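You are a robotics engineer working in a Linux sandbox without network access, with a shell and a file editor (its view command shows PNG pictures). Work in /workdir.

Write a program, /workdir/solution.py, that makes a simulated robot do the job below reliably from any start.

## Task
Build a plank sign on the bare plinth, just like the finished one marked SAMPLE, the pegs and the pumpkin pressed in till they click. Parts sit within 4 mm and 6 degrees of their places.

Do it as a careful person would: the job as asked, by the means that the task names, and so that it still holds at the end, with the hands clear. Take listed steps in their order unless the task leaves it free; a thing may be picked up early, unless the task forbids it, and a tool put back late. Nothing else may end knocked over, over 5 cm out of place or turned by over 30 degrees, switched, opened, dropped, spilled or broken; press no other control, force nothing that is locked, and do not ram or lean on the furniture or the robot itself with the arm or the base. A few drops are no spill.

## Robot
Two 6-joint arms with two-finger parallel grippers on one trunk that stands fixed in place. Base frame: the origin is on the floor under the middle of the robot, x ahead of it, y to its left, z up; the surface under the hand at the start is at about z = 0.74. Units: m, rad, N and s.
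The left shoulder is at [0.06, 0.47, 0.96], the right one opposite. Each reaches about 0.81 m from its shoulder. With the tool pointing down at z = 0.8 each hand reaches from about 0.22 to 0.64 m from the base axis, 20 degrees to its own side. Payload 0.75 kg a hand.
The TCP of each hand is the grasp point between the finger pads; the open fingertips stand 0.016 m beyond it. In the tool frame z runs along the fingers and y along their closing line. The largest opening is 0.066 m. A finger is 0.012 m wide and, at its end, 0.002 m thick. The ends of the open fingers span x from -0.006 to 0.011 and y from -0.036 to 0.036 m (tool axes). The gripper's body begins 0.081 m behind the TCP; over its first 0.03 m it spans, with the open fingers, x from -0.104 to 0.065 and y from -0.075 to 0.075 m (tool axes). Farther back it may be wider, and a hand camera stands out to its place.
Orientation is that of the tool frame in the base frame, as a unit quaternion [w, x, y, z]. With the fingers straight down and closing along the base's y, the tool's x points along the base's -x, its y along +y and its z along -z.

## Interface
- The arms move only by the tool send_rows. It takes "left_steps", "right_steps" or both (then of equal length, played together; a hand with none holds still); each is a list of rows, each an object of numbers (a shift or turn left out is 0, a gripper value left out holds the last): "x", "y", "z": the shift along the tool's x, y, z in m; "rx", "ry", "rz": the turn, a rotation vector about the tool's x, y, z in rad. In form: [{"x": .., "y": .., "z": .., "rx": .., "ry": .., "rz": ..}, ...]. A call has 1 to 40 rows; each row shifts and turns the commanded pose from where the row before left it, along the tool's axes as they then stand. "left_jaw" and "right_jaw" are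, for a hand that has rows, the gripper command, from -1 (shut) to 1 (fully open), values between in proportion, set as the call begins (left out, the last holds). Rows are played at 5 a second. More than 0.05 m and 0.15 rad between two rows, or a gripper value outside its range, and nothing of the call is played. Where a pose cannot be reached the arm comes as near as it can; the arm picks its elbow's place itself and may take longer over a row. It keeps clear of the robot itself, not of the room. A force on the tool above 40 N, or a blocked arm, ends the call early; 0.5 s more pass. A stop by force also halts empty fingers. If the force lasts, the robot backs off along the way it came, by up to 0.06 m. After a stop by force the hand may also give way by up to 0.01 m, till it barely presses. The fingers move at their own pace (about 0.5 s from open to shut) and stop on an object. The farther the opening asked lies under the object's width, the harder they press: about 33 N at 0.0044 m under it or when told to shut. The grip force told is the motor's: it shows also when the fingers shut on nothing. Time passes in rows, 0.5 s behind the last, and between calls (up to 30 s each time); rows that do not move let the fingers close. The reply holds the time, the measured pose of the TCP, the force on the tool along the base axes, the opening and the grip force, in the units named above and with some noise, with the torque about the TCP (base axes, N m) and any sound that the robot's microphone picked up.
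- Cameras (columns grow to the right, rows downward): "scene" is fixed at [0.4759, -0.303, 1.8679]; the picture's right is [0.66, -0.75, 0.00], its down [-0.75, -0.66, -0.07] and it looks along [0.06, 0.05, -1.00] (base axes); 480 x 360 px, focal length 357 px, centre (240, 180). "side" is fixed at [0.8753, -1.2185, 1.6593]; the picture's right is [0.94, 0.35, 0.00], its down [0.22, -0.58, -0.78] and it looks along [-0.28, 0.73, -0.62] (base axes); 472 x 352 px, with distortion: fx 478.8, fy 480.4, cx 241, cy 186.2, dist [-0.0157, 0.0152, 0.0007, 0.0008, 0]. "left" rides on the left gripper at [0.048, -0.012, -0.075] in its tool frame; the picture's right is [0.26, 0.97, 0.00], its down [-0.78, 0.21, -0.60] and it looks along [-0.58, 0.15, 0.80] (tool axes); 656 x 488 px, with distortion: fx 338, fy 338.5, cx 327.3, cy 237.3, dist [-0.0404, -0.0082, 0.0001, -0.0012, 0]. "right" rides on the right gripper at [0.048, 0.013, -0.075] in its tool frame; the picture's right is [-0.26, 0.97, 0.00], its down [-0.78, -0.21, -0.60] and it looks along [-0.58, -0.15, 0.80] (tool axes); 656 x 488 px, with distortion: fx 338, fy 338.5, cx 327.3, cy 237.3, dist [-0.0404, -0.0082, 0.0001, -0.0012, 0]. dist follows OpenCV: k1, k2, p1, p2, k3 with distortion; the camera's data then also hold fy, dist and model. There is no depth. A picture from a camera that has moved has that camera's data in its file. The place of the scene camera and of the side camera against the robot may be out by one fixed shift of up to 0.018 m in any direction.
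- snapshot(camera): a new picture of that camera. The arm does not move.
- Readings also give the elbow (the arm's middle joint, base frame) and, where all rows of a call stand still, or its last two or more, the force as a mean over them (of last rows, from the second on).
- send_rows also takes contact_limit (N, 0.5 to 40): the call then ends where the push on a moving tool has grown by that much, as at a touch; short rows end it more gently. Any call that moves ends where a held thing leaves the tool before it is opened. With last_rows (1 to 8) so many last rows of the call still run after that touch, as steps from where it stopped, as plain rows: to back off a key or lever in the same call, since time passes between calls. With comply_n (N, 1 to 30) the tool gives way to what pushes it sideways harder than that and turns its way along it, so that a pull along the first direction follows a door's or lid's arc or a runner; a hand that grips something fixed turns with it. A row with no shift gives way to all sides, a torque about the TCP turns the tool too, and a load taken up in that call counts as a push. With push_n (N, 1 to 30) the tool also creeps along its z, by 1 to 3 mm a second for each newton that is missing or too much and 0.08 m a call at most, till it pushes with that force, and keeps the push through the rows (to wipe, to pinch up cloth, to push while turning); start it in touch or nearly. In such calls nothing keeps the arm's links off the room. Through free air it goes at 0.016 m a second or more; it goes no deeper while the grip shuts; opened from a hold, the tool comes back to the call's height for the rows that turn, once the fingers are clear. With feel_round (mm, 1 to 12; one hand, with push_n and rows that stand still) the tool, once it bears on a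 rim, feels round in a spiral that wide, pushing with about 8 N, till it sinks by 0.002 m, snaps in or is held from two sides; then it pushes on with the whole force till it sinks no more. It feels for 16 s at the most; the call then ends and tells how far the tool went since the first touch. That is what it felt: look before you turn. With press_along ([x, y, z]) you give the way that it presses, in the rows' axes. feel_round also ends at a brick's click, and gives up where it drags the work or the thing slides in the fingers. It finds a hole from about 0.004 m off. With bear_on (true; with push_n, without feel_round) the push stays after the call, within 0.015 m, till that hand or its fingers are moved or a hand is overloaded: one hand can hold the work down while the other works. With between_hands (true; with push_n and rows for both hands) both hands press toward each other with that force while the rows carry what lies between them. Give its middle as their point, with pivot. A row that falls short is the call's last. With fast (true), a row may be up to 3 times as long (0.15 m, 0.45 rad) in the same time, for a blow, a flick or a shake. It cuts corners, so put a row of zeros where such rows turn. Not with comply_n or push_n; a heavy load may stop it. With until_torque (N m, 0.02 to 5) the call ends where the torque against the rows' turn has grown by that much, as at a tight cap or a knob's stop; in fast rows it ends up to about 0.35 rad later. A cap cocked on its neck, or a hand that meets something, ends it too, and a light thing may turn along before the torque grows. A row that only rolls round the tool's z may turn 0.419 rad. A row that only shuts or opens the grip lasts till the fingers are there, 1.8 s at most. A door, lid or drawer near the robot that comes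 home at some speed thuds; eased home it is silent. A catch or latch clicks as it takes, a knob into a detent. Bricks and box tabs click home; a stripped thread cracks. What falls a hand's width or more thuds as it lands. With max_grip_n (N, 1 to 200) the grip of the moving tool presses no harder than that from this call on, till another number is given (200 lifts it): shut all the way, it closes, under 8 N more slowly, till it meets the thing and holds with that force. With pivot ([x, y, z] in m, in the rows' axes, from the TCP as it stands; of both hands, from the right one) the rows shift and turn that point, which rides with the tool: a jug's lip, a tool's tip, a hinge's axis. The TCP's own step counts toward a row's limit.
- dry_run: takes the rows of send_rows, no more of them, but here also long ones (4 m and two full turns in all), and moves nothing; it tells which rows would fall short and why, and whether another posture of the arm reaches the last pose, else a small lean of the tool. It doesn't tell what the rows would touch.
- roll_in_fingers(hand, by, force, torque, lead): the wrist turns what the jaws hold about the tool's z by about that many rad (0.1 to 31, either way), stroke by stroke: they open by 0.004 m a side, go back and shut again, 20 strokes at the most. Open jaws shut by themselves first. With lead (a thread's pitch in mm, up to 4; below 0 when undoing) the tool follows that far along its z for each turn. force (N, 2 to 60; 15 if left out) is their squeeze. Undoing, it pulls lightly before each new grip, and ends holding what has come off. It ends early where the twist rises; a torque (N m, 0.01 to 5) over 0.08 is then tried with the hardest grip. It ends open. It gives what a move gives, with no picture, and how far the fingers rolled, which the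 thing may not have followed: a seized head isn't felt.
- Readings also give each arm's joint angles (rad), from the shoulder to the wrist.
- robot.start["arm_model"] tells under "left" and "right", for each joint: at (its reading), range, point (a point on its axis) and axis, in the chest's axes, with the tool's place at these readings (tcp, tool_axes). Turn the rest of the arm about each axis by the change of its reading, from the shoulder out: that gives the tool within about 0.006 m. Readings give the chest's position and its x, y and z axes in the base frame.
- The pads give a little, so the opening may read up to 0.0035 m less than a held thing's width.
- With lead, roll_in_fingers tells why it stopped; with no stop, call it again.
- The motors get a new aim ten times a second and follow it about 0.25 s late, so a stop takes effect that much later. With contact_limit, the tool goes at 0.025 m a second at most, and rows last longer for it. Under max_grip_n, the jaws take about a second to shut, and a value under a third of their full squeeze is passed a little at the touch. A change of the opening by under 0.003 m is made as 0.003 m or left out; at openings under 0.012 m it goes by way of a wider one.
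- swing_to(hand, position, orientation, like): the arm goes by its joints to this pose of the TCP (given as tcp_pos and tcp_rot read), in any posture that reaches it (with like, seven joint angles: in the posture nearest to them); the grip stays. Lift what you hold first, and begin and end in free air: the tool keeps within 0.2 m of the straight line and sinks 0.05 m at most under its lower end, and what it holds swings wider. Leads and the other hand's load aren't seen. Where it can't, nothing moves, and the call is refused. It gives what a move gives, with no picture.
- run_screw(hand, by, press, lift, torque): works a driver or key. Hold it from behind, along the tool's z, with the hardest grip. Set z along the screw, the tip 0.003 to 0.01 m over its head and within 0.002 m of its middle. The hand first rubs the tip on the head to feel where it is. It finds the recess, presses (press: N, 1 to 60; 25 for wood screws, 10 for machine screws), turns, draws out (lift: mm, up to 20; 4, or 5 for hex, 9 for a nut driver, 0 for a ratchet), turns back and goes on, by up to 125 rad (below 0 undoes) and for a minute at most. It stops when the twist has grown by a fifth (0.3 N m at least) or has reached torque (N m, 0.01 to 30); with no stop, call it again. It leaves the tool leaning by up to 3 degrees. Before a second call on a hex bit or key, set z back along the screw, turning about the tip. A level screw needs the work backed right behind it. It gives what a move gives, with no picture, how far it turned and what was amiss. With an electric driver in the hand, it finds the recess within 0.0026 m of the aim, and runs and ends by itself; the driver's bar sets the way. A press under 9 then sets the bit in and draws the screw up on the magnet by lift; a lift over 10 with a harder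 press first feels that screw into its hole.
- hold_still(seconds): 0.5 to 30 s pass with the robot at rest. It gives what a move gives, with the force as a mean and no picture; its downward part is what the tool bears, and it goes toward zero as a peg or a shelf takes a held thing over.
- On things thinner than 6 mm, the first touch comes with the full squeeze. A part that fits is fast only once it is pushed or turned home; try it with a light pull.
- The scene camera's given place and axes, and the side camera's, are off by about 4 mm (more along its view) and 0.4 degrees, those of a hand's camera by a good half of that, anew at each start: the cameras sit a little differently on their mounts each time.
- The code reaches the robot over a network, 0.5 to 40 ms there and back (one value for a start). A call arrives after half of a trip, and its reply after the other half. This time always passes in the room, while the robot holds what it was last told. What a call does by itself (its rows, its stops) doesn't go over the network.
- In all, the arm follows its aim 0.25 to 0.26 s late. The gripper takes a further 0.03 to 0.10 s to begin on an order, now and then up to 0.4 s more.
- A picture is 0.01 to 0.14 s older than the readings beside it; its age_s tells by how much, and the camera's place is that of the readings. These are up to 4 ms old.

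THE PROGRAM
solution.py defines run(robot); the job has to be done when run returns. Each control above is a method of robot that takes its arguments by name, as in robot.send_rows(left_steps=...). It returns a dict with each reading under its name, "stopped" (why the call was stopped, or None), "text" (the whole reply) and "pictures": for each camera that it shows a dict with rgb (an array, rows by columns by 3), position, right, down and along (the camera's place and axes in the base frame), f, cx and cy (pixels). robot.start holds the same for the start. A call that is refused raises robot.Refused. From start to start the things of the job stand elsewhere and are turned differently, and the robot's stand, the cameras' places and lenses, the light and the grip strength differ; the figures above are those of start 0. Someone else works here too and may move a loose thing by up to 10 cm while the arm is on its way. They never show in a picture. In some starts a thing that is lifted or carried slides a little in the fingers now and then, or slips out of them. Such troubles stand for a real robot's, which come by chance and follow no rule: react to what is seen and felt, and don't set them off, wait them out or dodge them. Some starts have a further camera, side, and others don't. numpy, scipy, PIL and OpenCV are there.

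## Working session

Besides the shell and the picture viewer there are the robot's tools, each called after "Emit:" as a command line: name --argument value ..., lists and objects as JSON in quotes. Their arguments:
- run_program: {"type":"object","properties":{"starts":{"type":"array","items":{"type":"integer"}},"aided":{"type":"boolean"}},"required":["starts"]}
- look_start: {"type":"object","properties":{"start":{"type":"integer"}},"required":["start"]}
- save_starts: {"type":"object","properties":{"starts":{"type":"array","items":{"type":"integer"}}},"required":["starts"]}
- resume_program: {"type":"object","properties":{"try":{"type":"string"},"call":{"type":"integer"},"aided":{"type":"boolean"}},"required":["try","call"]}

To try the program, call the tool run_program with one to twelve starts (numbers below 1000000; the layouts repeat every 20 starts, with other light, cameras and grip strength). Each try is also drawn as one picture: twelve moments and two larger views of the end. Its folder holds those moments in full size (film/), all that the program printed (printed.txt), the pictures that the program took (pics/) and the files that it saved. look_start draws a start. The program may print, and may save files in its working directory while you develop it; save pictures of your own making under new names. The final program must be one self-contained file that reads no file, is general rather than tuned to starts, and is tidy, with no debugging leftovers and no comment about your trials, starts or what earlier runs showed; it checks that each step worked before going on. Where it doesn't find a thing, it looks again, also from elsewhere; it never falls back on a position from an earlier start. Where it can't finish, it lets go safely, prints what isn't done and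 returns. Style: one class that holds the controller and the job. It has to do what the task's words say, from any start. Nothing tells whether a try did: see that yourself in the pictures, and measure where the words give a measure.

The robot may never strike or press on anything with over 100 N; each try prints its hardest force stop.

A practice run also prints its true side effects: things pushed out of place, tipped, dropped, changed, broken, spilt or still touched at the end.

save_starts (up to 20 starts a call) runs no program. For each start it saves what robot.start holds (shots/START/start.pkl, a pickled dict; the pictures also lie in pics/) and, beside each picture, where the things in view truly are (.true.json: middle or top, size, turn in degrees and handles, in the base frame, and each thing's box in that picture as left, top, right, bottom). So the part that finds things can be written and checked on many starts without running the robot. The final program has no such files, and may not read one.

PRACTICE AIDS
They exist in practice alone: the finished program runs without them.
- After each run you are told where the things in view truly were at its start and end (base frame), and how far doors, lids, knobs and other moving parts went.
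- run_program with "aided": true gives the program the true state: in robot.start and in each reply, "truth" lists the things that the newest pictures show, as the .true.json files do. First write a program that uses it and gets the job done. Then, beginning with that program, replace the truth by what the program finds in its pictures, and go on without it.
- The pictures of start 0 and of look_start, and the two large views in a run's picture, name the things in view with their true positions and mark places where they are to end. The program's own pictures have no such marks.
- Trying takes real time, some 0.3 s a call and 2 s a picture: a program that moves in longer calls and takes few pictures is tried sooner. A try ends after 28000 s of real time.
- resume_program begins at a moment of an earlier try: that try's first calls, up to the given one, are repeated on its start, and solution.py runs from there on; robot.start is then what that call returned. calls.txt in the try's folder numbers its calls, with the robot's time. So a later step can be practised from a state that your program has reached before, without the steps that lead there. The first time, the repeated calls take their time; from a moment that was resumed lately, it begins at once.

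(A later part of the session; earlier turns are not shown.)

```bash
cd /workdir; cat src/b_shapes.py src/c_pictures.py
```

```text
# ---------------------------------------------------------------- shapes

FACES = 14


def solid(points, colour=None):
    """A convex body: its corners and its planes, padded to a fixed count."""
    points = np.asarray(points, float)
    planes = np.unique(np.round(ConvexHull(points).equations, 6) + 0.0, axis=0)
    planes = np.vstack([planes, np.tile([0, 0, 0, -9.0], (FACES - len(planes), 1))])
    return Record(points=points, planes=planes, colour=colour)


def box(xs, ys, zs, colour=None):
    return solid(list(itertools.product(xs, ys, zs)), colour)


def block(half_x, half_y, low, high, colour=None, x=0, y=0):
    return box((x - half_x, x + half_x), (y - half_y, y + half_y), (low, high), colour)


def drum(radius, low, high, colour):
    return solid([(x, y, z) for x, y in circle(radius * 0.92, 0, 0, 8) for z in (low, high)], colour)


def oblong(half_x, half_y, x=0, y=0):
    return [(x + i * half_x, y + j * half_y) for i, j in ((-1, -1), (1, -1), (1, 1), (-1, 1))]


def circle(radius, x, y, sides=10):
    radius /= np.cos(np.pi / sides)
    steps = np.arange(sides) * 2 * np.pi / sides
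    return list(zip(x + radius * np.cos(steps), y + radius * np.sin(steps)))


def rim(outline, z, facing=Z):
    """Edges, as (start, end, normal, normal), round an opening in a level face."""
    return [((*a, z), (*b, z), facing, facing) for a, b in zip(outline, outline[1:] + outline[:1])]


def prism(outline, low, high):
    pairs = list(zip(outline, outline[1:] + outline[:1]))
    sides = [unit([b[1] - a[1], a[0] - b[0], 0]) for a, b in pairs]
    edges = []
    for i, (a, b) in enumerate(pairs):
        edges += [((*a, high), (*b, high), Z, sides[i]), ((*a, low), (*b, low), -Z, sides[i]),
                  ((*a, low), (*a, high), sides[i - 1], sides[i])]
    return edges


def skin(body, spacing):
    """Points all over a body's surface."""
    found = [body.points]
    for a, b, c in body.points[ConvexHull(body.points).simplices]:
        n = int(max(np.linalg.norm([b - a, c - a, c - b], axis=1)) / spacing * 2) + 1
        i, j = np.triu_indices(n + 1)
        found.append(a + np.outer(i, b - a) / n + np.outer(j - i, c - a) / n)
    found = np.vstack(found)
    first = np.unique(np.round(found / spacing), axis=0, return_index=True)[1]
    return found[np.union1d(first, np.arange(len(body.points)))]


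def shape(solids, edges=(), pieces=(), spacing=0.012):
    """What a thing looks like: its sharp edges, or the round pieces it is made of."""
    beads = []
    for number, (a, b, first, second) in enumerate(np.array(edges, float)):
        count = int(np.linalg.norm(b - a) / 0.0015) + 1
        beads += [(*(a + (b - a) * (k + 0.5) / count), *(b - a) / count, *first, *second, number)
                  for k in range(count)]
    return Record(solids=solids, beads=np.array(beads), pieces=pieces,
                  planes=np.array([body.planes for body in solids]),
                  cloud=np.vstack([skin(body, spacing) for body in solids]))


def knob(radius, half_height, shaft, stem, colour):
    """A pumpkin head on a pointed shaft, about the head's middle."""
    tip = -half_height - shaft
    arc, around = np.linspace(-np.pi / 2, np.pi / 2, 11), np.arange(28) * np.pi / 14
    head = zip(radius * (0.52 + 0.48 * np.cos(arc)), half_height * np.sin(arc))
    pin = zip([0.0011, 0.00265, 0.00265], [tip, tip + 0.007, 0])
    pieces = [np.array([(r * np.cos(a), r * np.sin(a), z) for r, z in line for a in around]) for line in (head, pin)]
    solids = [drum(radius, -half_height, half_height, colour), drum(0.00265, tip, -half_height, "tan"),
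              drum(0.002, half_height, half_height + stem, "shade")]
    made = shape(solids, pieces=pieces)
    made.radius, made.tip, made.half_height = radius, tip, half_height
    return made


PLINTH_TOP, SOCKET_X, SOCKET_Y, SOCKET_HALF = 0.026, 0.1, 0.022, 0.0095
POST_TOP, POST_HALF, TENON, TENON_HALF = 0.181, 0.013, 0.022, 0.009
PLANK_HALF, PLANK_HIGH, PLANKS = 0.095, 0.036, 5
RAIL_HALF, PEG_X, PUMPKIN_AT = 0.008, 0.104, (0.085, -0.026)
RAIL_Z = PLINTH_TOP + POST_TOP + RAIL_HALF
MOUTH = [(0.013, -0.0072), (0.004, -0.0072), (0.004, 0.0072), (0.013, 0.0072)]

PLINTH = shape([block(0.135, 0.05, 0, PLINTH_TOP, "dark")]
               + [block(0.006, 0.006, 0.024, 0.025, "shade", x, SOCKET_Y) for x in (-SOCKET_X, SOCKET_X)],
               prism(oblong(0.135, 0.05), 0, PLINTH_TOP) + rim(circle(0.0032, *PUMPKIN_AT), PLINTH_TOP)
               + [edge for x in (-SOCKET_X, SOCKET_X)
                  for edge in rim(oblong(SOCKET_HALF, SOCKET_HALF, x, SOCKET_Y), PLINTH_TOP)])
PLAIN_POST = shape([block(POST_HALF, POST_HALF, 0, POST_TOP, "dark"), block(TENON_HALF, TENON_HALF, -TENON, 0, "tan")],
                   prism(oblong(POST_HALF, POST_HALF), 0, POST_TOP))
POST = shape(PLAIN_POST.solids,
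             prism(oblong(POST_HALF, POST_HALF), 0, POST_TOP)
             + prism(oblong(TENON_HALF, TENON_HALF), -TENON, -0.001)[1::3]
             + prism(oblong(TENON_HALF, TENON_HALF), -TENON, -0.001)[2::3]
             + rim(MOUTH, POST_TOP)[:3] + rim(circle(0.0032, -0.004, 0), POST_TOP)
             + [((POST_HALF, y, 0), (POST_HALF, y, POST_TOP - 0.007), X, X) for y in (-0.0046, 0.0046)])
PLANK = shape([block(PLANK_HALF, 0.004, 0, PLANK_HIGH)],
              prism(oblong(PLANK_HALF, 0.004), 0, PLANK_HIGH))
RAIL = shape([block(0.125, 0.016, -RAIL_HALF, RAIL_HALF, "dark")],
             prism(oblong(0.125, 0.016), -RAIL_HALF, RAIL_HALF)
             + [edge for x in (-PEG_X, PEG_X) for up in (-1, 1)
                for edge in rim(circle(0.00375, x, 0), up * RAIL_HALF, up * Z)])
PEG = knob(0.0157, 0.0112, 0.034, 0.007, "cream")
PUMPKIN = knob(0.023, 0.0168, 0.0175, 0.011, "orange")
PLANK_RACK = shape([block(0.105, 0.12, 0, 0.013, "tan")], prism(oblong(0.105, 0.12), 0, 0.013))
PLANK_SLOTS = [shift(0, 0.052 * (k - 2), 0.006) for k in range(PLANKS)]
POST_RACK = shape([block(0.1, 0.08, 0, 0.036, "tan")],
                  prism(oblong(0.1, 0.08), 0, 0.036)
                  + [edge for x in (-0.07, 0, 0.07) for edge in rim(circle(0.0035, x, -0.05), 0.036)])
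SOCKETS = [shift(-SOCKET_X, SOCKET_Y, PLINTH_TOP), shift(SOCKET_X, SOCKET_Y, PLINTH_TOP) @ turn(np.pi * Z)]
POST_SLOTS = [shift(x, 0.05, 0.036) for x in (-0.045, 0.045)]
SAMPLE = shape([block(0.135, 0.05, 0, PLINTH_TOP, "dark"),
                block(0.125, 0.016, RAIL_Z - RAIL_HALF, RAIL_Z + RAIL_HALF, "dark", y=SOCKET_Y),
                block(0.088, 0.004, PLINTH_TOP, RAIL_Z, y=SOCKET_Y),
                block(0.019, 0.019, PLINTH_TOP, 0.065, "orange", *PUMPKIN_AT)]
               + [block(POST_HALF, POST_HALF, PLINTH_TOP, RAIL_Z, "dark", x, SOCKET_Y)
                  for x in (-SOCKET_X, SOCKET_X)]
               + [block(0.013, 0.013, RAIL_Z + RAIL_HALF, 0.248, "cream", x, SOCKET_Y) for x in (-PEG_X, PEG_X)],
               prism(oblong(0.135, 0.05), 0, PLINTH_TOP)
               + prism(oblong(0.125, 0.016, y=SOCKET_Y), RAIL_Z - RAIL_HALF, RAIL_Z + RAIL_HALF)
               + [edge for x in (-SOCKET_X, SOCKET_X) for edge in
                  prism(oblong(POST_HALF, POST_HALF, x, SOCKET_Y), PLINTH_TOP, RAIL_Z - RAIL_HALF)[2::3]])


def plank_place(level):
    return shift(0, SOCKET_Y, PLINTH_TOP + level * PLANK_HIGH)


def rests(form):
    """The ways a thing can lie on the table, the usual one first."""
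    if form.pieces:
        return [shift(0, 0, form.radius * 0.93) @ turn(-1.47 * Y), shift(0, 0, form.radius * 0.93) @ turn(-Y),
                shift(0, 0, -form.tip)]
    ways = [0 * X]
    if form is POST:
        ways = [untwist(turn(np.pi / 2 * Y) @ turn(k * np.pi / 2 * Z))[3:] for k in range(4)]
    elif form is PLANK or form is RAIL:
        ways = [0 * X, np.pi / 2 * X]
    return [shift(0, 0, -move(turn(way), form.cloud)[:, 2].min()) @ turn(way) for way in ways]


OPENING, SPARE = 0.066, 0.014
FINGER = shape([solid([(x, y, 0.016) for x in (-0.003, 0.0105) for y in (0, 0.0025)]
                      + [(x, y, -0.045) for x in (-0.031, 0.023) for y in (0, 0.029)]),
                box((-0.031, 0.023), (0, 0.035), (-0.08, -0.045))], spacing=0.005)
PALM = shape([box((-0.037, 0.027), (-0.075, 0.075), (-0.098, -0.076)),
              box((0.03, 0.066), (-0.026, 0.026), (-0.1, -0.073)),
              box((-0.115, -0.037), (-0.027, 0.027), (-0.14, -0.095)),
              box((-0.037, 0.035), (-0.036, 0.036), (-0.225, -0.098))], spacing=0.01)
LOWER_LINK = shape([box((-FOREARM - 0.03, 0.025), (-0.036, 0.036), (-0.036, 0.036))])
UPPER_LINK = shape([box((-0.07, 0.03), (-0.045, 0.045), (-0.12, UPPER_ARM + 0.03))])
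PLATFORM = shape([box((-0.4, 0.19), (-0.9, 0.9), (0.7, 0.84))], spacing=1)
ROOM = shape([box((-0.4, 1.5), (-1.2, 1.2), (0.5, TABLE))] + PLATFORM.solids, spacing=1)
BOARD = shape([block(SOCKET_X + POST_HALF, POST_HALF, 0, RAIL_Z, y=SOCKET_Y)], spacing=0.02)
MIRROR = np.diag([1.0, -1, 1, 1])


def planes_of(placed):
    """The planes, in the base frame, of shapes given with their poses."""
    return np.vstack([form.planes @ inv(T) for form, T in placed])


def heights(points, planes):
    """How far each point lies over each plane of each body."""
    rows = np.float32(planes.reshape(-1, 4))
    return (np.float32(points) @ rows[:, :3].T + rows[:, 3]).reshape(len(points), -1, FACES)


def gap(form, T, planes):
    """How near a shape comes to any of the bodies, up to 0.1 m."""
    points = move(T, form.cloud)
    middle = (points.min(0) + points.max(0)) / 2
    near = heights(middle[None], planes)[0].max(1) < np.linalg.norm(np.ptp(points, axis=0)) / 2 + 0.06
    return min(0.1, heights(points, planes[near]).max(2).min()) if near.any() else 0.1


def grasp(point, closing, approach, tilt, depth, width, cost):
    """A tool pose that pinches a point, depth behind the fingertips, tilted about the closing line."""
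    axes = turn(tilt * closing)[:3, :3] @ np.c_[np.cross(closing, approach), closing, approach]
    pinch = np.array([0.0035, 0, 0.016 - depth])
    return Record(T=pose(axes, point) @ shift(-pinch), pinch=pinch, width=width, cost=cost)


def degrees(limit, step):
    return np.radians(np.arange(-limit, limit + 1, step))


def grasps(form):
    """The ways to take hold of a thing, in its own frame."""
    both, found = (1, -1), []
    if form.pieces:
        for tilt, depth in itertools.product(degrees(140, 10), (0.01, 0.007, 0.004)):
            cost = 0.9 * abs(tilt) + 0.15 * (tilt < 0) - 120 * depth
            for slant in (0, -0.4, 0.4, -0.8, 0.8) if abs(tilt) < 1.5 and depth == 0.007 else (0,):
                _, closing, axis = turn(slant * X)[:3, :3].T
                found.append(grasp(0 * Z, closing, -axis, tilt, depth * form.radius / PEG.radius, 2 * form.radius,
                                   cost + 5 * abs(slant)))
    elif form is POST:
        for closing, tilt, height in itertools.product((Y, -Y, X, -X), degrees(90, 15), (0.166, 0.125, 0.085)):
            found.append(grasp(height * Z, closing, -Z, tilt, 0.016, 2 * POST_HALF, 0.3 * abs(closing[0]) + 4 * height))
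    elif form is PLANK:
        for side, tilt, x in itertools.product(both, degrees(30, 10), (0, -0.015, 0.015, -0.03, 0.03)):
            found.append(grasp((x, 0, 0.026), side * Y, -Z, tilt, 0.01, 0.008, 1.5 * abs(tilt) + 20 * abs(x)))
    elif form is RAIL:
        for side, up, tilt, x in itertools.product(both, both, degrees(45, 15), (0, -0.03, 0.03)):
            for closing, approach, width in ((Y, Z, 0.032), (Z, Y, 0.016)):
                found.append(grasp((x, 0, 0), side * closing, up * approach, tilt, 0.0035 - 0.004 * abs(tilt), width,
                                   0.7 * abs(tilt) + 15 * abs(x)))
    elif form is PLINTH:
        for end, side, tilt in itertools.product(both, both, degrees(40, 10)):
            for closing, wall in ((end * X, 0.135 - SOCKET_X - SOCKET_HALF), (Y, 0.05 - SOCKET_Y - SOCKET_HALF)):
                point = np.array([end * SOCKET_X, SOCKET_Y, PLINTH_TOP - 0.002]) + closing * (SOCKET_HALF + wall / 2)
                found.append(grasp(point, side * closing, -Z, tilt, 0.005 - 0.005 * abs(tilt), wall, abs(tilt)))
    for hold in found:
        points = move(inv(hold.T), form.cloud)
        hold.back = shift(0, 0, min(-0.04, points[np.abs(points[:, 0]) < 0.025, 2].min() - 0.022))
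    return found


def approaches(form, hold):
    """Tool poses, and their costs, from which shutting the fingers leads to this grasp."""
    if form.pieces:
        return np.array([turn(roll * Z) @ hold.T for roll in degrees(180, 10)[1:]]), 0
    skews = degrees(0 if form is POST else 32, 4)
    return np.array([hold.T @ turn(skew * X, hold.pinch) for skew in skews]), 4 * np.abs(skews)

# ---------------------------------------------------------------- pictures

# Tints against the table's, as warmth, lack of green and lightness (see tints).
COLOURS = {"dark": (0.74, 0.02, -0.18), "tan": (0.8, -0.16, -0.03), "cream": (0.3, -0.05, 0.12),
           "shade": (0.55, 0.0, -0.62), "orange": (1.45, 0.06, -0.12), "yellow": (1.3, -0.69, 0.0),
           "green": (0.5, -0.53, -0.1), "red": (1.12, 0.62, -0.17)}


def tints(rgb):
    r, g, b = np.moveaxis(np.log(rgb + 12), -1, 0)
    return np.stack([r - b, r + b - 2 * g, (r + g + b) * 0.35 / 3], -1)


def likeness(tint, colour):
    """How much of this colour, from 0 to 1, is mixed with the table's."""
    colour = np.float32(colour)
    part = tint @ colour / (colour @ colour)
    rest = tint - np.clip(part, 0, 1.25)[..., None] * colour
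    return np.clip(part, 0, 1) * np.exp(-(rest ** 2).sum(-1) / (0.02 + 0.05 * (colour @ colour)))


def camera_pose(picture):
    u, _, vt = np.linalg.svd(np.array([picture["right"], picture["down"], picture["along"]]).T)
    return pose(u @ vt, picture["position"])


def project(lens, points):
    """Pixels of points given in the camera's frame."""
    depth = np.maximum(points[..., 2], 1e-3)
    x, y = points[..., 0] / depth, points[..., 1] / depth
    k1, k2, p1, p2, k3 = lens.get("dist", (0, 0, 0, 0, 0))
    r = np.minimum(x * x + y * y, 2.0)
    gain = 1 + r * (k1 + r * (k2 + r * k3))
    return np.stack([lens["cx"] + lens["f"] * (x * gain + 2 * p1 * x * y + p2 * (r + 2 * x * x)),
                     lens["cy"] + lens.get("fy", lens["f"]) * (y * gain + p1 * (r + 2 * y * y) + 2 * p2 * x * y)], -1)


def in_picture(lens, points):
    pixels, (rows, columns) = project(lens, points), lens["rgb"].shape[:2]
    return (points[..., 2] > 0.02) & (pixels > 4).all(-1) & (pixels < (columns - 5, rows - 5)).all(-1)


def sample(image, pixels):
    grid = pixels.astype(np.float32).reshape(len(pixels), -1, 2)
    parts = [cv2.remap(image, grid[k:k + 30000], None, cv2.INTER_LINEAR, borderMode=cv2.BORDER_REPLICATE)
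             for k in range(0, len(grid), 30000)]
    return np.concatenate(parts).reshape(pixels.shape[:-1] + image.shape[2:])


def hidden(eye, points, planes):
    """Whether one of the bodies cuts the line of sight to each point."""
    planes = planes[(heights(eye[None], planes)[0] > 0).any(1)]
    at_eye, at_point = heights(eye[None], planes), heights(points, planes)
    which, body = np.nonzero(~((at_eye > 0) & (at_point > 0)).any(2))
    a, b = at_eye[0, body], at_point[which, body]
    cut = a / np.where(a == b, 1e-9, a - b)
    crossed = np.where(a > 0, cut, 0).max(1) < np.where(b > 0, cut, 1).min(1)
    return np.bincount(which[crossed], minlength=len(points)) > 0


def grown(planes, margin):
    return planes - (0, 0, 0, margin)


def contour(form, eye):
    """The edges that face an eye: points, steps along them, edge numbers, model error."""
    if not form.pieces:
        beads = form.beads
        sight = unit(eye - beads[:, :3])
        facing = np.maximum((sight * beads[:, 6:9]).sum(1), (sight * beads[:, 9:12]).sum(1))
        beads = beads[facing > 0.03]
        return beads[:, :3], beads[:, 3:6], beads[:, 12].astype(int), np.zeros(len(beads))
    sight, found = turn(swing(unit(-eye), Z))[:3, :3], []

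    def flatten(points):
        ahead = (points - eye) @ sight.T
        return np.float32(1000 * ahead[:, :2] / ahead[:, 2:])

    for piece, slop in zip(form.pieces, (0.0008, 0.0001)):
        hull = piece[cv2.convexHull(flatten(piece), returnPoints=False).ravel()]
        for a, b in zip(hull, np.roll(hull, -1, 0)):
            count = int(np.linalg.norm(b - a) / 0.0007) + 1
            found += [(*(a + (b - a) * (k + 0.5) / count), *(b - a) / count, len(found) if count > 12 else slop > 0.0005, slop)
                      for k in range(count)]
    found, head = np.array(found), cv2.convexHull(flatten(form.pieces[0]))
    covered = np.array([cv2.pointPolygonTest(head, tuple(at), False) > 0 for at in flatten(found[:, :3]).tolist()])
    ahead = (found[:, 2] < -form.half_height) & (eye[2] < -form.half_height)
    found = found[(found[:, 7] > 0.0005) | ~covered | ahead]
    return found[:, :3], found[:, 3:6], found[:, 6].astype(int), found[:, 7]


def edge_maps(rgb):
    """Edge strength across each of eight directions."""
    image = cv2.GaussianBlur(rgb, (0, 0), 1.0)
    level = cv2.GaussianBlur(image.mean(2), (0, 0), 3) + 30
    gx, gy = cv2.Sobel(image, -1, 1, 0) / 8, cv2.Sobel(image, -1, 0, 1) / 8
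    xx, xy, yy = (cv2.GaussianBlur((a * b).sum(2), (0, 0), 0.8) / level ** 2
                  for a, b in ((gx, gx), (gx, gy), (gy, gy)))
    angle = np.arange(8, dtype=np.float32)[:, None, None] * np.float32(np.pi / 8)
    across = np.cos(angle) ** 2 * xx + np.sin(2 * angle) * xy + np.sin(angle) ** 2 * yy
    power = np.sqrt(np.maximum(across, 0)) - 1.5 * np.sqrt(np.maximum(xx + yy - across, 0))
    power = np.maximum(power - 0.01, 0)
    return np.ascontiguousarray(np.moveaxis(power / (power + 0.05), 0, -1))


def find_edges(rgb, pixels, normals, reach):
    """Places and strengths of the edges met along each normal."""
    steps = np.arange(-reach - 1.5, reach + 1.6, 0.5)
    line = pixels[:, None] + steps[None, :, None] * normals[:, None]
    tangents = (normals[:, ::-1] * (1, -1))[:, None]
    cut = sum(sample(rgb, line + k * tangents) for k in (-1.5, -0.5, 0.5, 1.5)) / 4
    slope = np.linalg.norm(cut[:, 4:] - cut[:, :-4] + cut[:, 3:-1] - cut[:, 1:-3], axis=2) / 3
    level = (cut[:, 4:] + cut[:, :-4]).mean(2) / 2 + 30
    a, b, c = slope[:, :-2], slope[:, 1:-1], slope[:, 2:]
    power = np.where((b >= a) & (b > c), b / level[:, 1:-1], 0)
    power[power < np.maximum(0.035, 0.25 * power.max(1, keepdims=True))] = 0
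    return steps[3:-3] + np.clip(0.25 * (a - c) / np.minimum(a - 2 * b + c, -1e-6), -0.5, 0.5), power


def climb(score, mean, spread, rng, first=600, rounds=5):
    """Cross-entropy search for the best score; score takes one guess a row."""
    root, best = np.diag(spread), mean
    for count in [first] + [300] * rounds:
        guesses = np.vstack([best, mean + rng.standard_normal((count, len(mean))) @ root.T])
        marks = score(guesses)
        elite = guesses[np.argsort(-marks)[:24]]
        best, mean = elite[0], elite[:8].mean(0)
        root = np.linalg.cholesky(np.atleast_2d(np.cov(elite.T)) + np.diag(np.square(spread) / 400))
    return best, marks.max()


def probes(parts, rng):
    """Points in and around the coloured bodies of a resting thing: (colour, points, weights)."""
    bodies = [(colour or body.colour, move(T, body.points), move(T, skin(body, 0.004)))
              for form, T, colour in parts for body in form.solids if colour or body.colour]
    found, whole = [], 1 + 0.35 * (len(bodies) - 1)
    for number, (colour, corners, surface) in enumerate(bodies):
        middle, size = corners.mean(0), np.ptp(corners, axis=0)
        inner = surface[rng.integers(len(surface), size=int(10 + 140 * size.max()))] - middle
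        inner = middle + inner * np.maximum(1 - 0.006 / size, 0.3)
        weights = np.full(len(inner), (0.35 if number else 1) / whole / len(inner))
        found.append((colour, inner, weights))
        if corners[:, 2].min() > 0.02 or size[2] > 0.06:
            continue
        hull = corners[ConvexHull(corners[:, :2]).vertices, :2]
        sides = np.roll(hull, -1, 0) - hull
        run = np.r_[0, np.cumsum(np.linalg.norm(sides, axis=1))]
        at = (np.arange(len(inner)) + 0.5) * run[-1] / len(inner)
        k = np.searchsorted(run, at) - 1
        ring = hull[k] + unit(sides[k]) * (at - run[k])[:, None]
        ring += unit(sides[k])[:, ::-1] * (1, -1) * (0.005 + 0.15 * size[2])
        found.append((colour, np.c_[ring, np.full(len(ring), middle[2])], -weights))
    return found
```

```bash
cd /workdir; cat src/d_state.py src/e_seeing.py
```

```text
class SignBuilder:
    """The controller and the job."""

    def __init__(self, robot):
        self.robot, self.reading = robot, robot.start
        self.rng = np.random.default_rng(0)
        self.nodes, self.things, self.cov = [], [], np.zeros((0, 0))
        self.lenses = dict(robot.start["pictures"])
        self.scene = self.node(camera_pose(self.lenses["scene"]), [0.011] * 3 + [0.007] * 3)
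        self.arms, self.sounds, self.table = {}, [], None
        for hand in HANDS:
            joints = robot.start["arm_model"][hand]
            shoulder = np.add(joints["point"][1], np.round(robot.start["chest position"], 2))
            camera = inv(self.read_tool(hand)) @ camera_pose(self.lenses[hand])
            arm = self.arms[hand] = Record(
                shoulder=shift(shoulder), camera=camera, held=None, hold=None, width=OPENING,
                sense=np.sign(joints["axis"][0][2]), lags=np.zeros((2, 6)), anchored=False,
                base=self.node(shift(shoulder), [0.005] * 6),
                offsets=self.node(np.zeros(6), [0.03, 0.02, 0.02, 0.05, 0.05, 0.05]),
                slack=self.node(np.eye(4), SLACK), mount=self.node(camera, [0.0025] * 3 + [0.004] * 3))
            arm.q = arm.aim = arm.sent = angles(inv(arm.shoulder) @ self.read_tool(hand))
        self.sample, self.plinth = self.thing("sample", SAMPLE), self.thing("plinth", PLINTH)
        self.post_rack, self.plank_rack = self.thing("post rack", POST_RACK), self.thing("plank rack", PLANK_RACK)
        self.rail, self.pumpkin = self.thing("rail", RAIL), self.thing("pumpkin", PUMPKIN)
        self.pegs = [self.thing("peg", PEG) for _ in range(2)]
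        self.posts = [self.thing("post", PLAIN_POST) for _ in POST_SLOTS]
        self.planks = [self.thing("plank", PLANK) for _ in PLANK_SLOTS]
        for post, slot in zip(self.posts, POST_SLOTS):
            self.put(post, slot, (0.0005, 0.0005, 0.0001, 0.003, 0.003, 0.03), self.post_rack)
        for plank, slot in zip(self.planks, PLANK_SLOTS):
            self.put(plank, slot, (0.002, 0.0005, 0.0002, 0.01, 0.001, 0.004), self.plank_rack)

    # ------------------------------------------------------------ the estimate

    def node(self, value, spread):
        """Six more unknowns: a pose, or an arm's joint offsets."""
        size = len(self.cov)
        made = Record(value=value, slot=slice(size, size + 6), parent=None)
        self.cov = np.pad(self.cov, (0, 6))
        self.cov[made.slot, made.slot] = np.diag(np.square(spread))
        self.nodes.append(made)
        return made

    def thing(self, name, form, colour=None):
        made = self.node(np.eye(4), np.zeros(6))
        vars(made).update(name=name, form=form, colour=colour, known=False, fits=None, seated=False)
        self.things.append(made)
        return made

    def put(self, thing, T, spread, parent=None, frame=None):
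        """Takes a thing to be at T from now on, riding with a parent thing or hand."""
        thing.parent, thing.known = parent, True
        thing.value = inv(self.locate(parent)[0]) @ T
        self.cov[thing.slot] = self.cov[:, thing.slot] = 0
        self.doubt(thing, spread, shift(T[:3, 3]) if frame is None else frame)

    def doubt(self, thing, spread, frame):
        """Adds uncertainty to a thing's pose, along and about the axes of a frame."""
        root = adjoint(inv(self.where(thing)) @ frame) * spread
        self.cov[thing.slot, thing.slot] += root @ root.T

    def frames(self, hand, q=None):
        """Where the links and the tool truly are when the joints read q."""
        arm = self.arms[hand]
        frames = arm.base.value @ links((arm.q if q is None else q) + arm.offsets.value)
        frames[6] = frames[6] @ arm.slack.value
        return frames

    def tool(self, hand, q=None):
        return self.frames(hand, q)[6]

    def locate(self, what, q=None):
        """The pose of a thing or hand, and how the unknowns move it."""
        if what is None:
            return np.eye(4), np.zeros((6, len(self.cov)))
        if isinstance(what, str):
            arm, frames, J = self.arms[what], self.frames(what, q), np.zeros((6, len(self.cov)))
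            J[:, arm.base.slot], J[:, arm.offsets.slot] = adjoint(arm.base.value), screws(frames)
            J[:, arm.slack.slot] = adjoint(frames[6])
            return frames[6], J
        return self.chain(*self.locate(what.parent), what)

    @staticmethod
    def chain(T, J, node):
        T = T @ node.value
        J[:, node.slot] = adjoint(T)
        return T, J

    def where(self, thing):
        return self.locate(thing)[0]

    def eye(self, view):
        if view.camera == "scene":
            return self.locate(self.scene)
        return self.chain(*self.locate(view.camera, view.q), self.arms[view.camera].mount)

    def memory(self):
        return [(node.value, node.parent) for node in self.nodes], self.cov.copy()

    def recall(self, memory, change=None):
        """Goes back to a remembered estimate, plus a change of its unknowns."""
        self.cov = memory[1].copy()
        for node, (value, parent) in zip(self.nodes, memory[0]):
            if change is not None:
                step = change[node.slot]
                value = value + step if value.ndim == 1 else value @ twist(step)
            node.value, node.parent = value, parent

    def read_tool(self, hand):
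        w, x, y, z = self.reading[hand + "_tcp_rot"]
        return pose(Rotation.from_quat([x, y, z, w]).as_matrix(), self.reading[hand + "_tcp_pos"])

    def note(self, hand, T):
        """Takes in a tool reading; what was learned of the arm's slack fades as it moves."""
        arm = self.arms[hand]
        q = angles(inv(arm.shoulder) @ T)
        keep, slot = np.exp(-np.linalg.norm(q - arm.q) / 0.5), arm.slack.slot
        arm.q, arm.slack.value = q, twist(untwist(arm.slack.value) * keep)
        self.cov[slot] *= keep
        self.cov[:, slot] *= keep
        self.cov[slot, slot] += np.diag(np.square(SLACK)) * (1 - keep ** 2)

    def limbs(self, hand, q=None, width=None):
        """An arm's bodies, fingers first, as (shape, pose)."""
        frames = self.frames(hand, q)
        finger = shift(0, (self.arms[hand].width if width is None else width) / 2, 0)
        return [(FINGER, frames[6] @ finger), (FINGER, frames[6] @ MIRROR @ finger), (PALM, frames[6]),
                (LOWER_LINK, frames[3]), (UPPER_LINK, frames[1])]

    def present(self, but=()):
        return [thing for thing in self.things
                if thing.known and getattr(thing.parent, "known", True) and not among(thing, but)]

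    def placed(self, things):
        return [(thing.form, self.where(thing)) for thing in things]

    def blinds(self, view):
        """The planes of all that can hide something from a view."""
        limbs = [limb for hand in HANDS
                 for limb in (self.limbs(hand, view.q, view.width) if hand == view.camera else self.limbs(hand))]
        things = [grown(planes_of([(form, T)]), -0.3 * form.radius if form.pieces else -0.0003)
                  for form, T in self.placed(self.present())]
        return np.vstack(things + [grown(planes_of(limbs), 0.0015), ROOM.planes[1:]])

    # ------------------------------------------------------------ seeing

    def snap(self, camera):
        return self.view_of(camera, self.robot.snapshot(camera=camera)["pictures"][camera])

    def view_of(self, camera, picture):
        view = Record(camera=camera, lens=picture, rgb=np.float32(picture["rgb"]), edges={}, tint=None)
        if camera in HANDS:
            arm = self.arms[camera]
            self.note(camera, camera_pose(picture) @ inv(arm.camera))
            view.q, view.width = arm.q, arm.width
        return view

    def outline(self, view, things, spacing=5):
        """Points on the things' visible edges, and how the unknowns move them in the picture."""
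        lens, (C, moves_eye), blinds, columns = view.lens, self.eye(view), self.blinds(view), []
        for owner, thing in enumerate(things):
            T, moves_thing = self.locate(thing)
            M = inv(C) @ T
            points, steps, edge, slop = contour(thing.form, inv(M)[:3, 3])
            pixels = project(lens, move(M, points))
            along = project(lens, move(M, points + steps)) - pixels
            length = np.linalg.norm(along, axis=1) * in_picture(lens, move(M, points))
            run = np.cumsum(length)
            keep = np.flatnonzero(run // spacing > (run - length) // spacing)
            keep = keep[~hidden(C[:3, 3], move(T, points[keep]), blinds)] if len(keep) else keep
            if len(keep):
                near = move(M, points[keep])
                flow = np.stack([project(lens, near + 1e-5 * axis) - pixels[keep] for axis in (X, Y, Z)], -1) * 1e5
                rows = np.concatenate([flow, np.cross(near[:, None], flow)], -1)
                columns.append((pixels[keep], unit(along[keep])[:, ::-1] * (1, -1),
                                rows @ (adjoint(inv(C)) @ (moves_thing - moves_eye)),
                                slop[keep] * lens["f"] / near[:, 2],
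                                np.bincount(edge[keep])[edge[keep]], np.full(len(keep), owner)))
        if not columns:
            return None
        pixels, normals, flow, slop, fellows, owner = map(np.concatenate, zip(*columns))
        return Record(pixels=pixels, normals=normals, flow=flow, slop=slop, owner=owner,
                      across=np.einsum("ni,nij->nj", normals, flow),
                      weight=1 / ((0.35 ** 2 + slop ** 2) * np.maximum(1, fellows * spacing / 18)))

    def snap_to_edges(self, view, marks):
        """The likely change of the unknowns that lays an outline on the picture's edges."""
        some = self.rng.permutation(len(marks.pixels))[:250]
        values, vectors = np.linalg.eigh(self.cov)
        root = vectors * np.sqrt(np.maximum(values, 0))
        _, sizes, ways = np.linalg.svd(marks.across[some] @ root / np.sqrt(len(some)), full_matrices=False)
        if sizes[0] < 1.2:
            return np.zeros(len(self.cov))
        ways = root @ ways[sizes > 0.6].T
        flow, sizes = marks.flow[some] @ ways, sizes[sizes > 0.6]
        slant = np.round(np.arctan2(*marks.normals[some].T[::-1]) / np.pi * 8).astype(int) % 8
        best, spread = np.zeros(len(sizes)), np.ones(len(sizes))
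        for blur in (6, 2) if sizes[0] > 6 else (2,):
            strength = self.edge_strength(view, blur)

            def score(guesses):
                at = np.round(marks.pixels[some] + np.einsum("nij,mj->mni", flow, guesses)).astype(int)
                at = np.clip(at, 0, np.subtract(strength.shape[1::-1], 1))
                return strength[at[..., 1], at[..., 0], slant].mean(1) * np.exp(-0.01 * (guesses ** 2).sum(1))

            best = climb(score, best, spread, self.rng, 3000 if blur == 6 else 1000)[0]
            spread = np.minimum(1, 4 / sizes)
        return ways @ best

    @staticmethod
    def edge_strength(view, blur):
        if not view.edges:
            view.edges[0] = edge_maps(view.rgb)
        if blur not in view.edges:
            smooth = cv2.GaussianBlur(view.edges[0], (0, 0), blur)
            view.edges[blur] = smooth - cv2.blur(smooth, (8 * blur + 1,) * 2)
        return view.edges[blur]

    def fit(self, view, things, search=True):
        """Updates the estimate by one picture; for each thing, its points and the share that fit."""
        before, marks = self.memory(), self.outline(view, things)
        if marks is None or len(marks.pixels) < 8:
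            return np.zeros(len(things), int), np.zeros(len(things))
        identity = np.eye(len(self.cov))
        change = self.snap_to_edges(view, marks) if search else np.zeros(len(identity))
        for reach in (5, 3, 2):
            self.recall(before, change)
            marks = self.outline(view, things) or marks
            offsets, power = find_edges(view.rgb, marks.pixels, marks.normals, reach + 1)
            offsets = offsets + (marks.across @ change)[:, None]
            scale, each = (reach / 3 + marks.slop)[:, None], np.arange(len(power))
            for _ in range(4):
                miss = offsets - (marks.across @ change)[:, None]
                nearness = 1 / (1 + (miss / scale) ** 2)
                chosen = each, (np.sqrt(power) * nearness).argmax(1)
                weight = marks.weight * (power[chosen] > 0) * nearness[chosen] ** 2
                gain = (marks.across.T * weight) @ marks.across @ self.cov
                change = self.cov @ np.linalg.solve(identity + gain, marks.across.T @ (weight * offsets[chosen]))
        self.recall(before, change)
        self.cov -= self.cov @ np.linalg.solve(identity + gain, gain)
        self.cov = (self.cov + self.cov.T) / 2
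        fitting = (power[chosen] > 0) & (np.abs(miss[chosen]) < 0.9 + 1.2 * marks.slop)
        count = np.bincount(marks.owner, minlength=len(things))
        return count, np.bincount(marks.owner, fitting, len(things)) / np.maximum(count, 1)

    def tint_of(self, view):
        """The picture's tints against the table's."""
        if view.tint is None:
            tint = tints(view.rgb)
            spots = self.free_spots(view, 0.015)
            if len(spots) < 30:
                spots = self.free_spots(view, 0.004)
            seen = sample(tint, project(view.lens, move(inv(self.eye(view)[0]), spots)))
            view.tint = tint - np.median(seen[seen[:, 0] <= np.percentile(seen[:, 0], 60)], 0)
        return view.tint

    def free_spots(self, view, pitch):
        """Points of the table that the picture shows, as far as known things tell."""
        C = self.eye(view)[0]
        spots = np.array(list(itertools.product(np.arange(0.2, 0.95, pitch), np.arange(-0.76, 0.7, pitch), [TABLE])))
        spots = spots[in_picture(view.lens, move(inv(C), spots))]
        return spots[~hidden(C[:3, 3], spots, self.blinds(view))]

    def candidates(self, view, parts, spots, count):
        """Likely (score, x, y, yaw) of a thing that rests like this, by its colours alone."""
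        C, groups = inv(self.eye(view)[0]), probes(parts, self.rng)
        maps = {colour: likeness(self.tint_of(view), COLOURS[colour]) for colour, _, _ in groups}
        for other in self.present():
            if other.form.pieces or other.form is PLANK or other.form is SAMPLE:
                hull = cv2.convexHull(np.int32(project(view.lens, move(C @ self.where(other), other.form.cloud)) + 0.5))
                for image in maps.values():
                    cv2.fillConvexPoly(image, hull, 0)

        def score(guesses):
            turned = np.exp(1j * guesses[:, 2:])
            total = 0
            for colour, points, weights in groups:
                at = turned * (points[:, 0] + 1j * points[:, 1]) + guesses[:, :1] + 1j * guesses[:, 1:2]
                at = np.stack([at.real, at.imag, np.broadcast_to(TABLE + points[:, 2], at.shape)], -1)
                total = total + sample(maps[colour], project(view.lens, move(C, at))) @ weights
            return total

        colour, points, _ = groups[0]
        size = np.ptp(points, axis=0).max()
        around = spots[:, None] + (0, 0, points[:, 2].mean()) + 0.12 * size * np.array([0 * X, X, Y, -X, -Y])
        spots = spots[sample(maps[colour], project(view.lens, move(C, around))).mean(1) > 0.15][:, :2]
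        if not len(spots):
            return []
        guesses = np.c_[np.repeat(spots, 24, 0), np.tile(np.arange(24) * np.pi / 12, len(spots))]
        marks, found = np.concatenate([score(part) for part in np.array_split(guesses, 1 + len(guesses) // 5000)]), []
        for _ in range(count):
            start = guesses[marks.argmax()]
            best, mark = climb(score, start, (0.006, 0.006, 0.12), self.rng, 300, 3)
            found.append((mark, *best))
            apart = np.hypot(*(guesses[:, :2] - start[:2]).T) > max(0.03, 0.2 * size)
            marks[~apart & (np.abs(wrap(guesses[:, 2] - start[2])) < 0.7)] = -9
        return sorted(found, reverse=True)

    def family(self, thing):
        return [thing] + [other for other in self.things if other.known and other.parent is thing]

    def find(self, view, thing, spots=None):
        """Searches a picture for a thing that rests on the table, with all it carries."""
        family = self.family(thing)
        places = [np.eye(4)] + [other.value for other in family[1:]]
        thing.known = False
        spots = self.free_spots(view, 0.008) if spots is None else spots
        options = []
        for rest in rests(thing.form):
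            parts = [(member.form, rest @ T, member.colour) for member, T in zip(family, places)]
            options += [(mark, flat(x, y, yaw) @ rest) for mark, x, y, yaw in self.candidates(view, parts, spots, 5)]
        before, tried = self.memory(), []
        for mark, T in sorted(options, key=lambda option: -option[0])[:8]:
            if mark > 0.25:
                self.put(thing, T, (0.009, 0.009, 0.0002, 0.001, 0.001, 0.05))
                count, share = self.fit(view, family)
                tried.append((mark + count @ share / max(count.sum(), 25), self.where(thing)))
                self.recall(before)
        mark, T = max(tried, key=lambda option: option[0], default=(0, None))
        if mark < 1.15:
            thing.known = False
            return False
        self.put(thing, T, (0.05, 0.05, 0.0002, 0.001, 0.001, 0.2))
        self.fit(view, family, search=False)
        self.doubt(thing, NUDGE / 4, shift(T[:3, 3]))
        return True

    def try_fit(self, view, things, spread=None):
        """Keeps a fit only if it is good: True, False, or None if too little is in sight."""
        before = self.memory()
        if spread is not None:
            self.doubt(things[0], spread, shift(self.where(things[0])[:3, 3]))
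        count, share = self.fit(view, things)
        if count.sum() >= 14 and count @ share / count.sum() > GOOD_FIT:
            return True
        self.recall(before)
        return False if count.sum() >= 25 else None

    def study(self, view):
        """Updates the estimate by a picture and notes, for each thing in sight, whether it fits."""
        apart = [thing for thing in self.present() if thing.form.pieces or thing.parent in HANDS]
        rigid = self.present(but=apart + [self.sample])
        before = self.memory()
        count, share = self.fit(view, rigid)
        strays = []
        for thing, points, part in zip(rigid, count, share):
            thing.fits = True if points >= 14 and part > GOOD_FIT else None
            members = [among(other, self.family(thing)) for other in rigid]
            if points and part < GOOD_FIT or count[members] @ share[members] < GOOD_FIT * count[members].sum():
                strays.append(thing)
        if strays:
            self.recall(before)
            good = [thing for thing in rigid if not among(thing, strays) and not among(thing.parent, strays)]
            if not self.try_fit(view, good):
                for thing in good:
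                    thing.fits = None
        for thing in sorted(strays, key=lambda stray: stray.parent is not None):
            if thing.parent is None:
                thing.fits = self.try_fit(view, [other for other in rigid if among(other, self.family(thing))], NUDGE)
            else:
                thing.fits = self.try_fit(view, [thing], PLAY)
        for thing in apart:
            thing.fits = None if thing.parent == view.camera else self.try_fit(view, [thing])
            if thing.fits is False and thing.parent in HANDS:
                thing.fits = self.try_fit(view, [thing], TUMBLE * (1, 1, 1, 0.3, 0.3, 0.3))
        return view

    def spots_near(self, thing, radius):
        steps = np.arange(-radius, radius + 1e-6, 0.006)
        return np.array(list(itertools.product(steps, steps, [TABLE]))) + self.where(thing)[:3, 3] * (1, 1, 0)

    def knob_options(self, view, thing, spots):
        """How a peg or the pumpkin may rest at these spots, by colour: (score, pose), best first."""
        options = [(mark, flat(x, y, yaw) @ rest) for rest in rests(thing.form)
                   for mark, x, y, yaw in self.candidates(view, [(thing.form, rest, None)], spots, 3)]
        return sorted((option for option in options if option[0] > 0.2), key=lambda option: -option[0])

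    def fit_knob(self, views, thing, spots):
        """Settles on the guess at a peg or the pumpkin that fits all the views best."""
        before, tried = self.memory(), []
        options = [option for view in views for option in self.knob_options(view, thing, spots)[:4]]
        for _, T in options:
            self.put(thing, T, TUMBLE)
            for view in views + views:
                self.doubt(thing, TUMBLE / 6, shift(self.where(thing)[:3, 3]))
                self.fit(view, [thing])
            count, share = np.hstack([self.fit(view, [thing], search=False) for view in views])
            colours = np.mean([self.colour_match(view, thing) for view in views])
            if count.sum() >= 25 and count @ share / count.sum() > GOOD_FIT and colours > 0.3:
                tried.append((count @ share / count.sum() + colours, self.memory()))
            self.recall(before)
        if tried:
            self.recall(max(tried, key=lambda option: option[0])[1])
        return bool(tried)

    def colour_match(self, view, thing):
        """How well the middle of a thing's bodies shows the colours they should have."""
        M, marks = inv(self.eye(view)[0]) @ self.where(thing), []
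        for body in thing.form.solids:
            middle = body.points.mean(0)
            points = move(M, middle + 0.5 * (body.points - middle))
            tint = sample(self.tint_of(view), project(view.lens, points))
            marks.append(likeness(tint, COLOURS[thing.colour or body.colour]).mean())
        return np.average(marks, weights=[2, 2, 1][:len(marks)])

    def read_groove(self, view, post):
        """Turns the estimate of a standing post to the quarter whose groove fits; whether that was clear."""
        upright, votes, post.form = post.value, np.zeros(4), POST
        for quarter in range(4):
            post.value = upright @ turn(quarter * np.pi / 2 * Z)
            marks = self.outline(view, [post], spacing=3)
            if marks is not None:
                offsets, power = find_edges(view.rgb, marks.pixels, marks.normals, 2.5)
                votes[quarter] = (2 * ((power > 0) & (np.abs(offsets) < 1)).any(1) - 1) @ marks.weight
        post.value = upright
        self.rename(post, turn(votes.argmax() * np.pi / 2 * Z))
        post.form = POST if votes.max() - np.sort(votes)[-2] > 70 else PLAIN_POST
        return post.form is POST

    def rename(self, thing, symmetry):
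        """Swaps a thing's pose for one in which it looks much the same."""
        thing.value, A = thing.value @ symmetry, adjoint(inv(symmetry))
        self.cov[thing.slot] = A @ self.cov[thing.slot]
        self.cov[:, thing.slot] = self.cov[:, thing.slot] @ A.T
```

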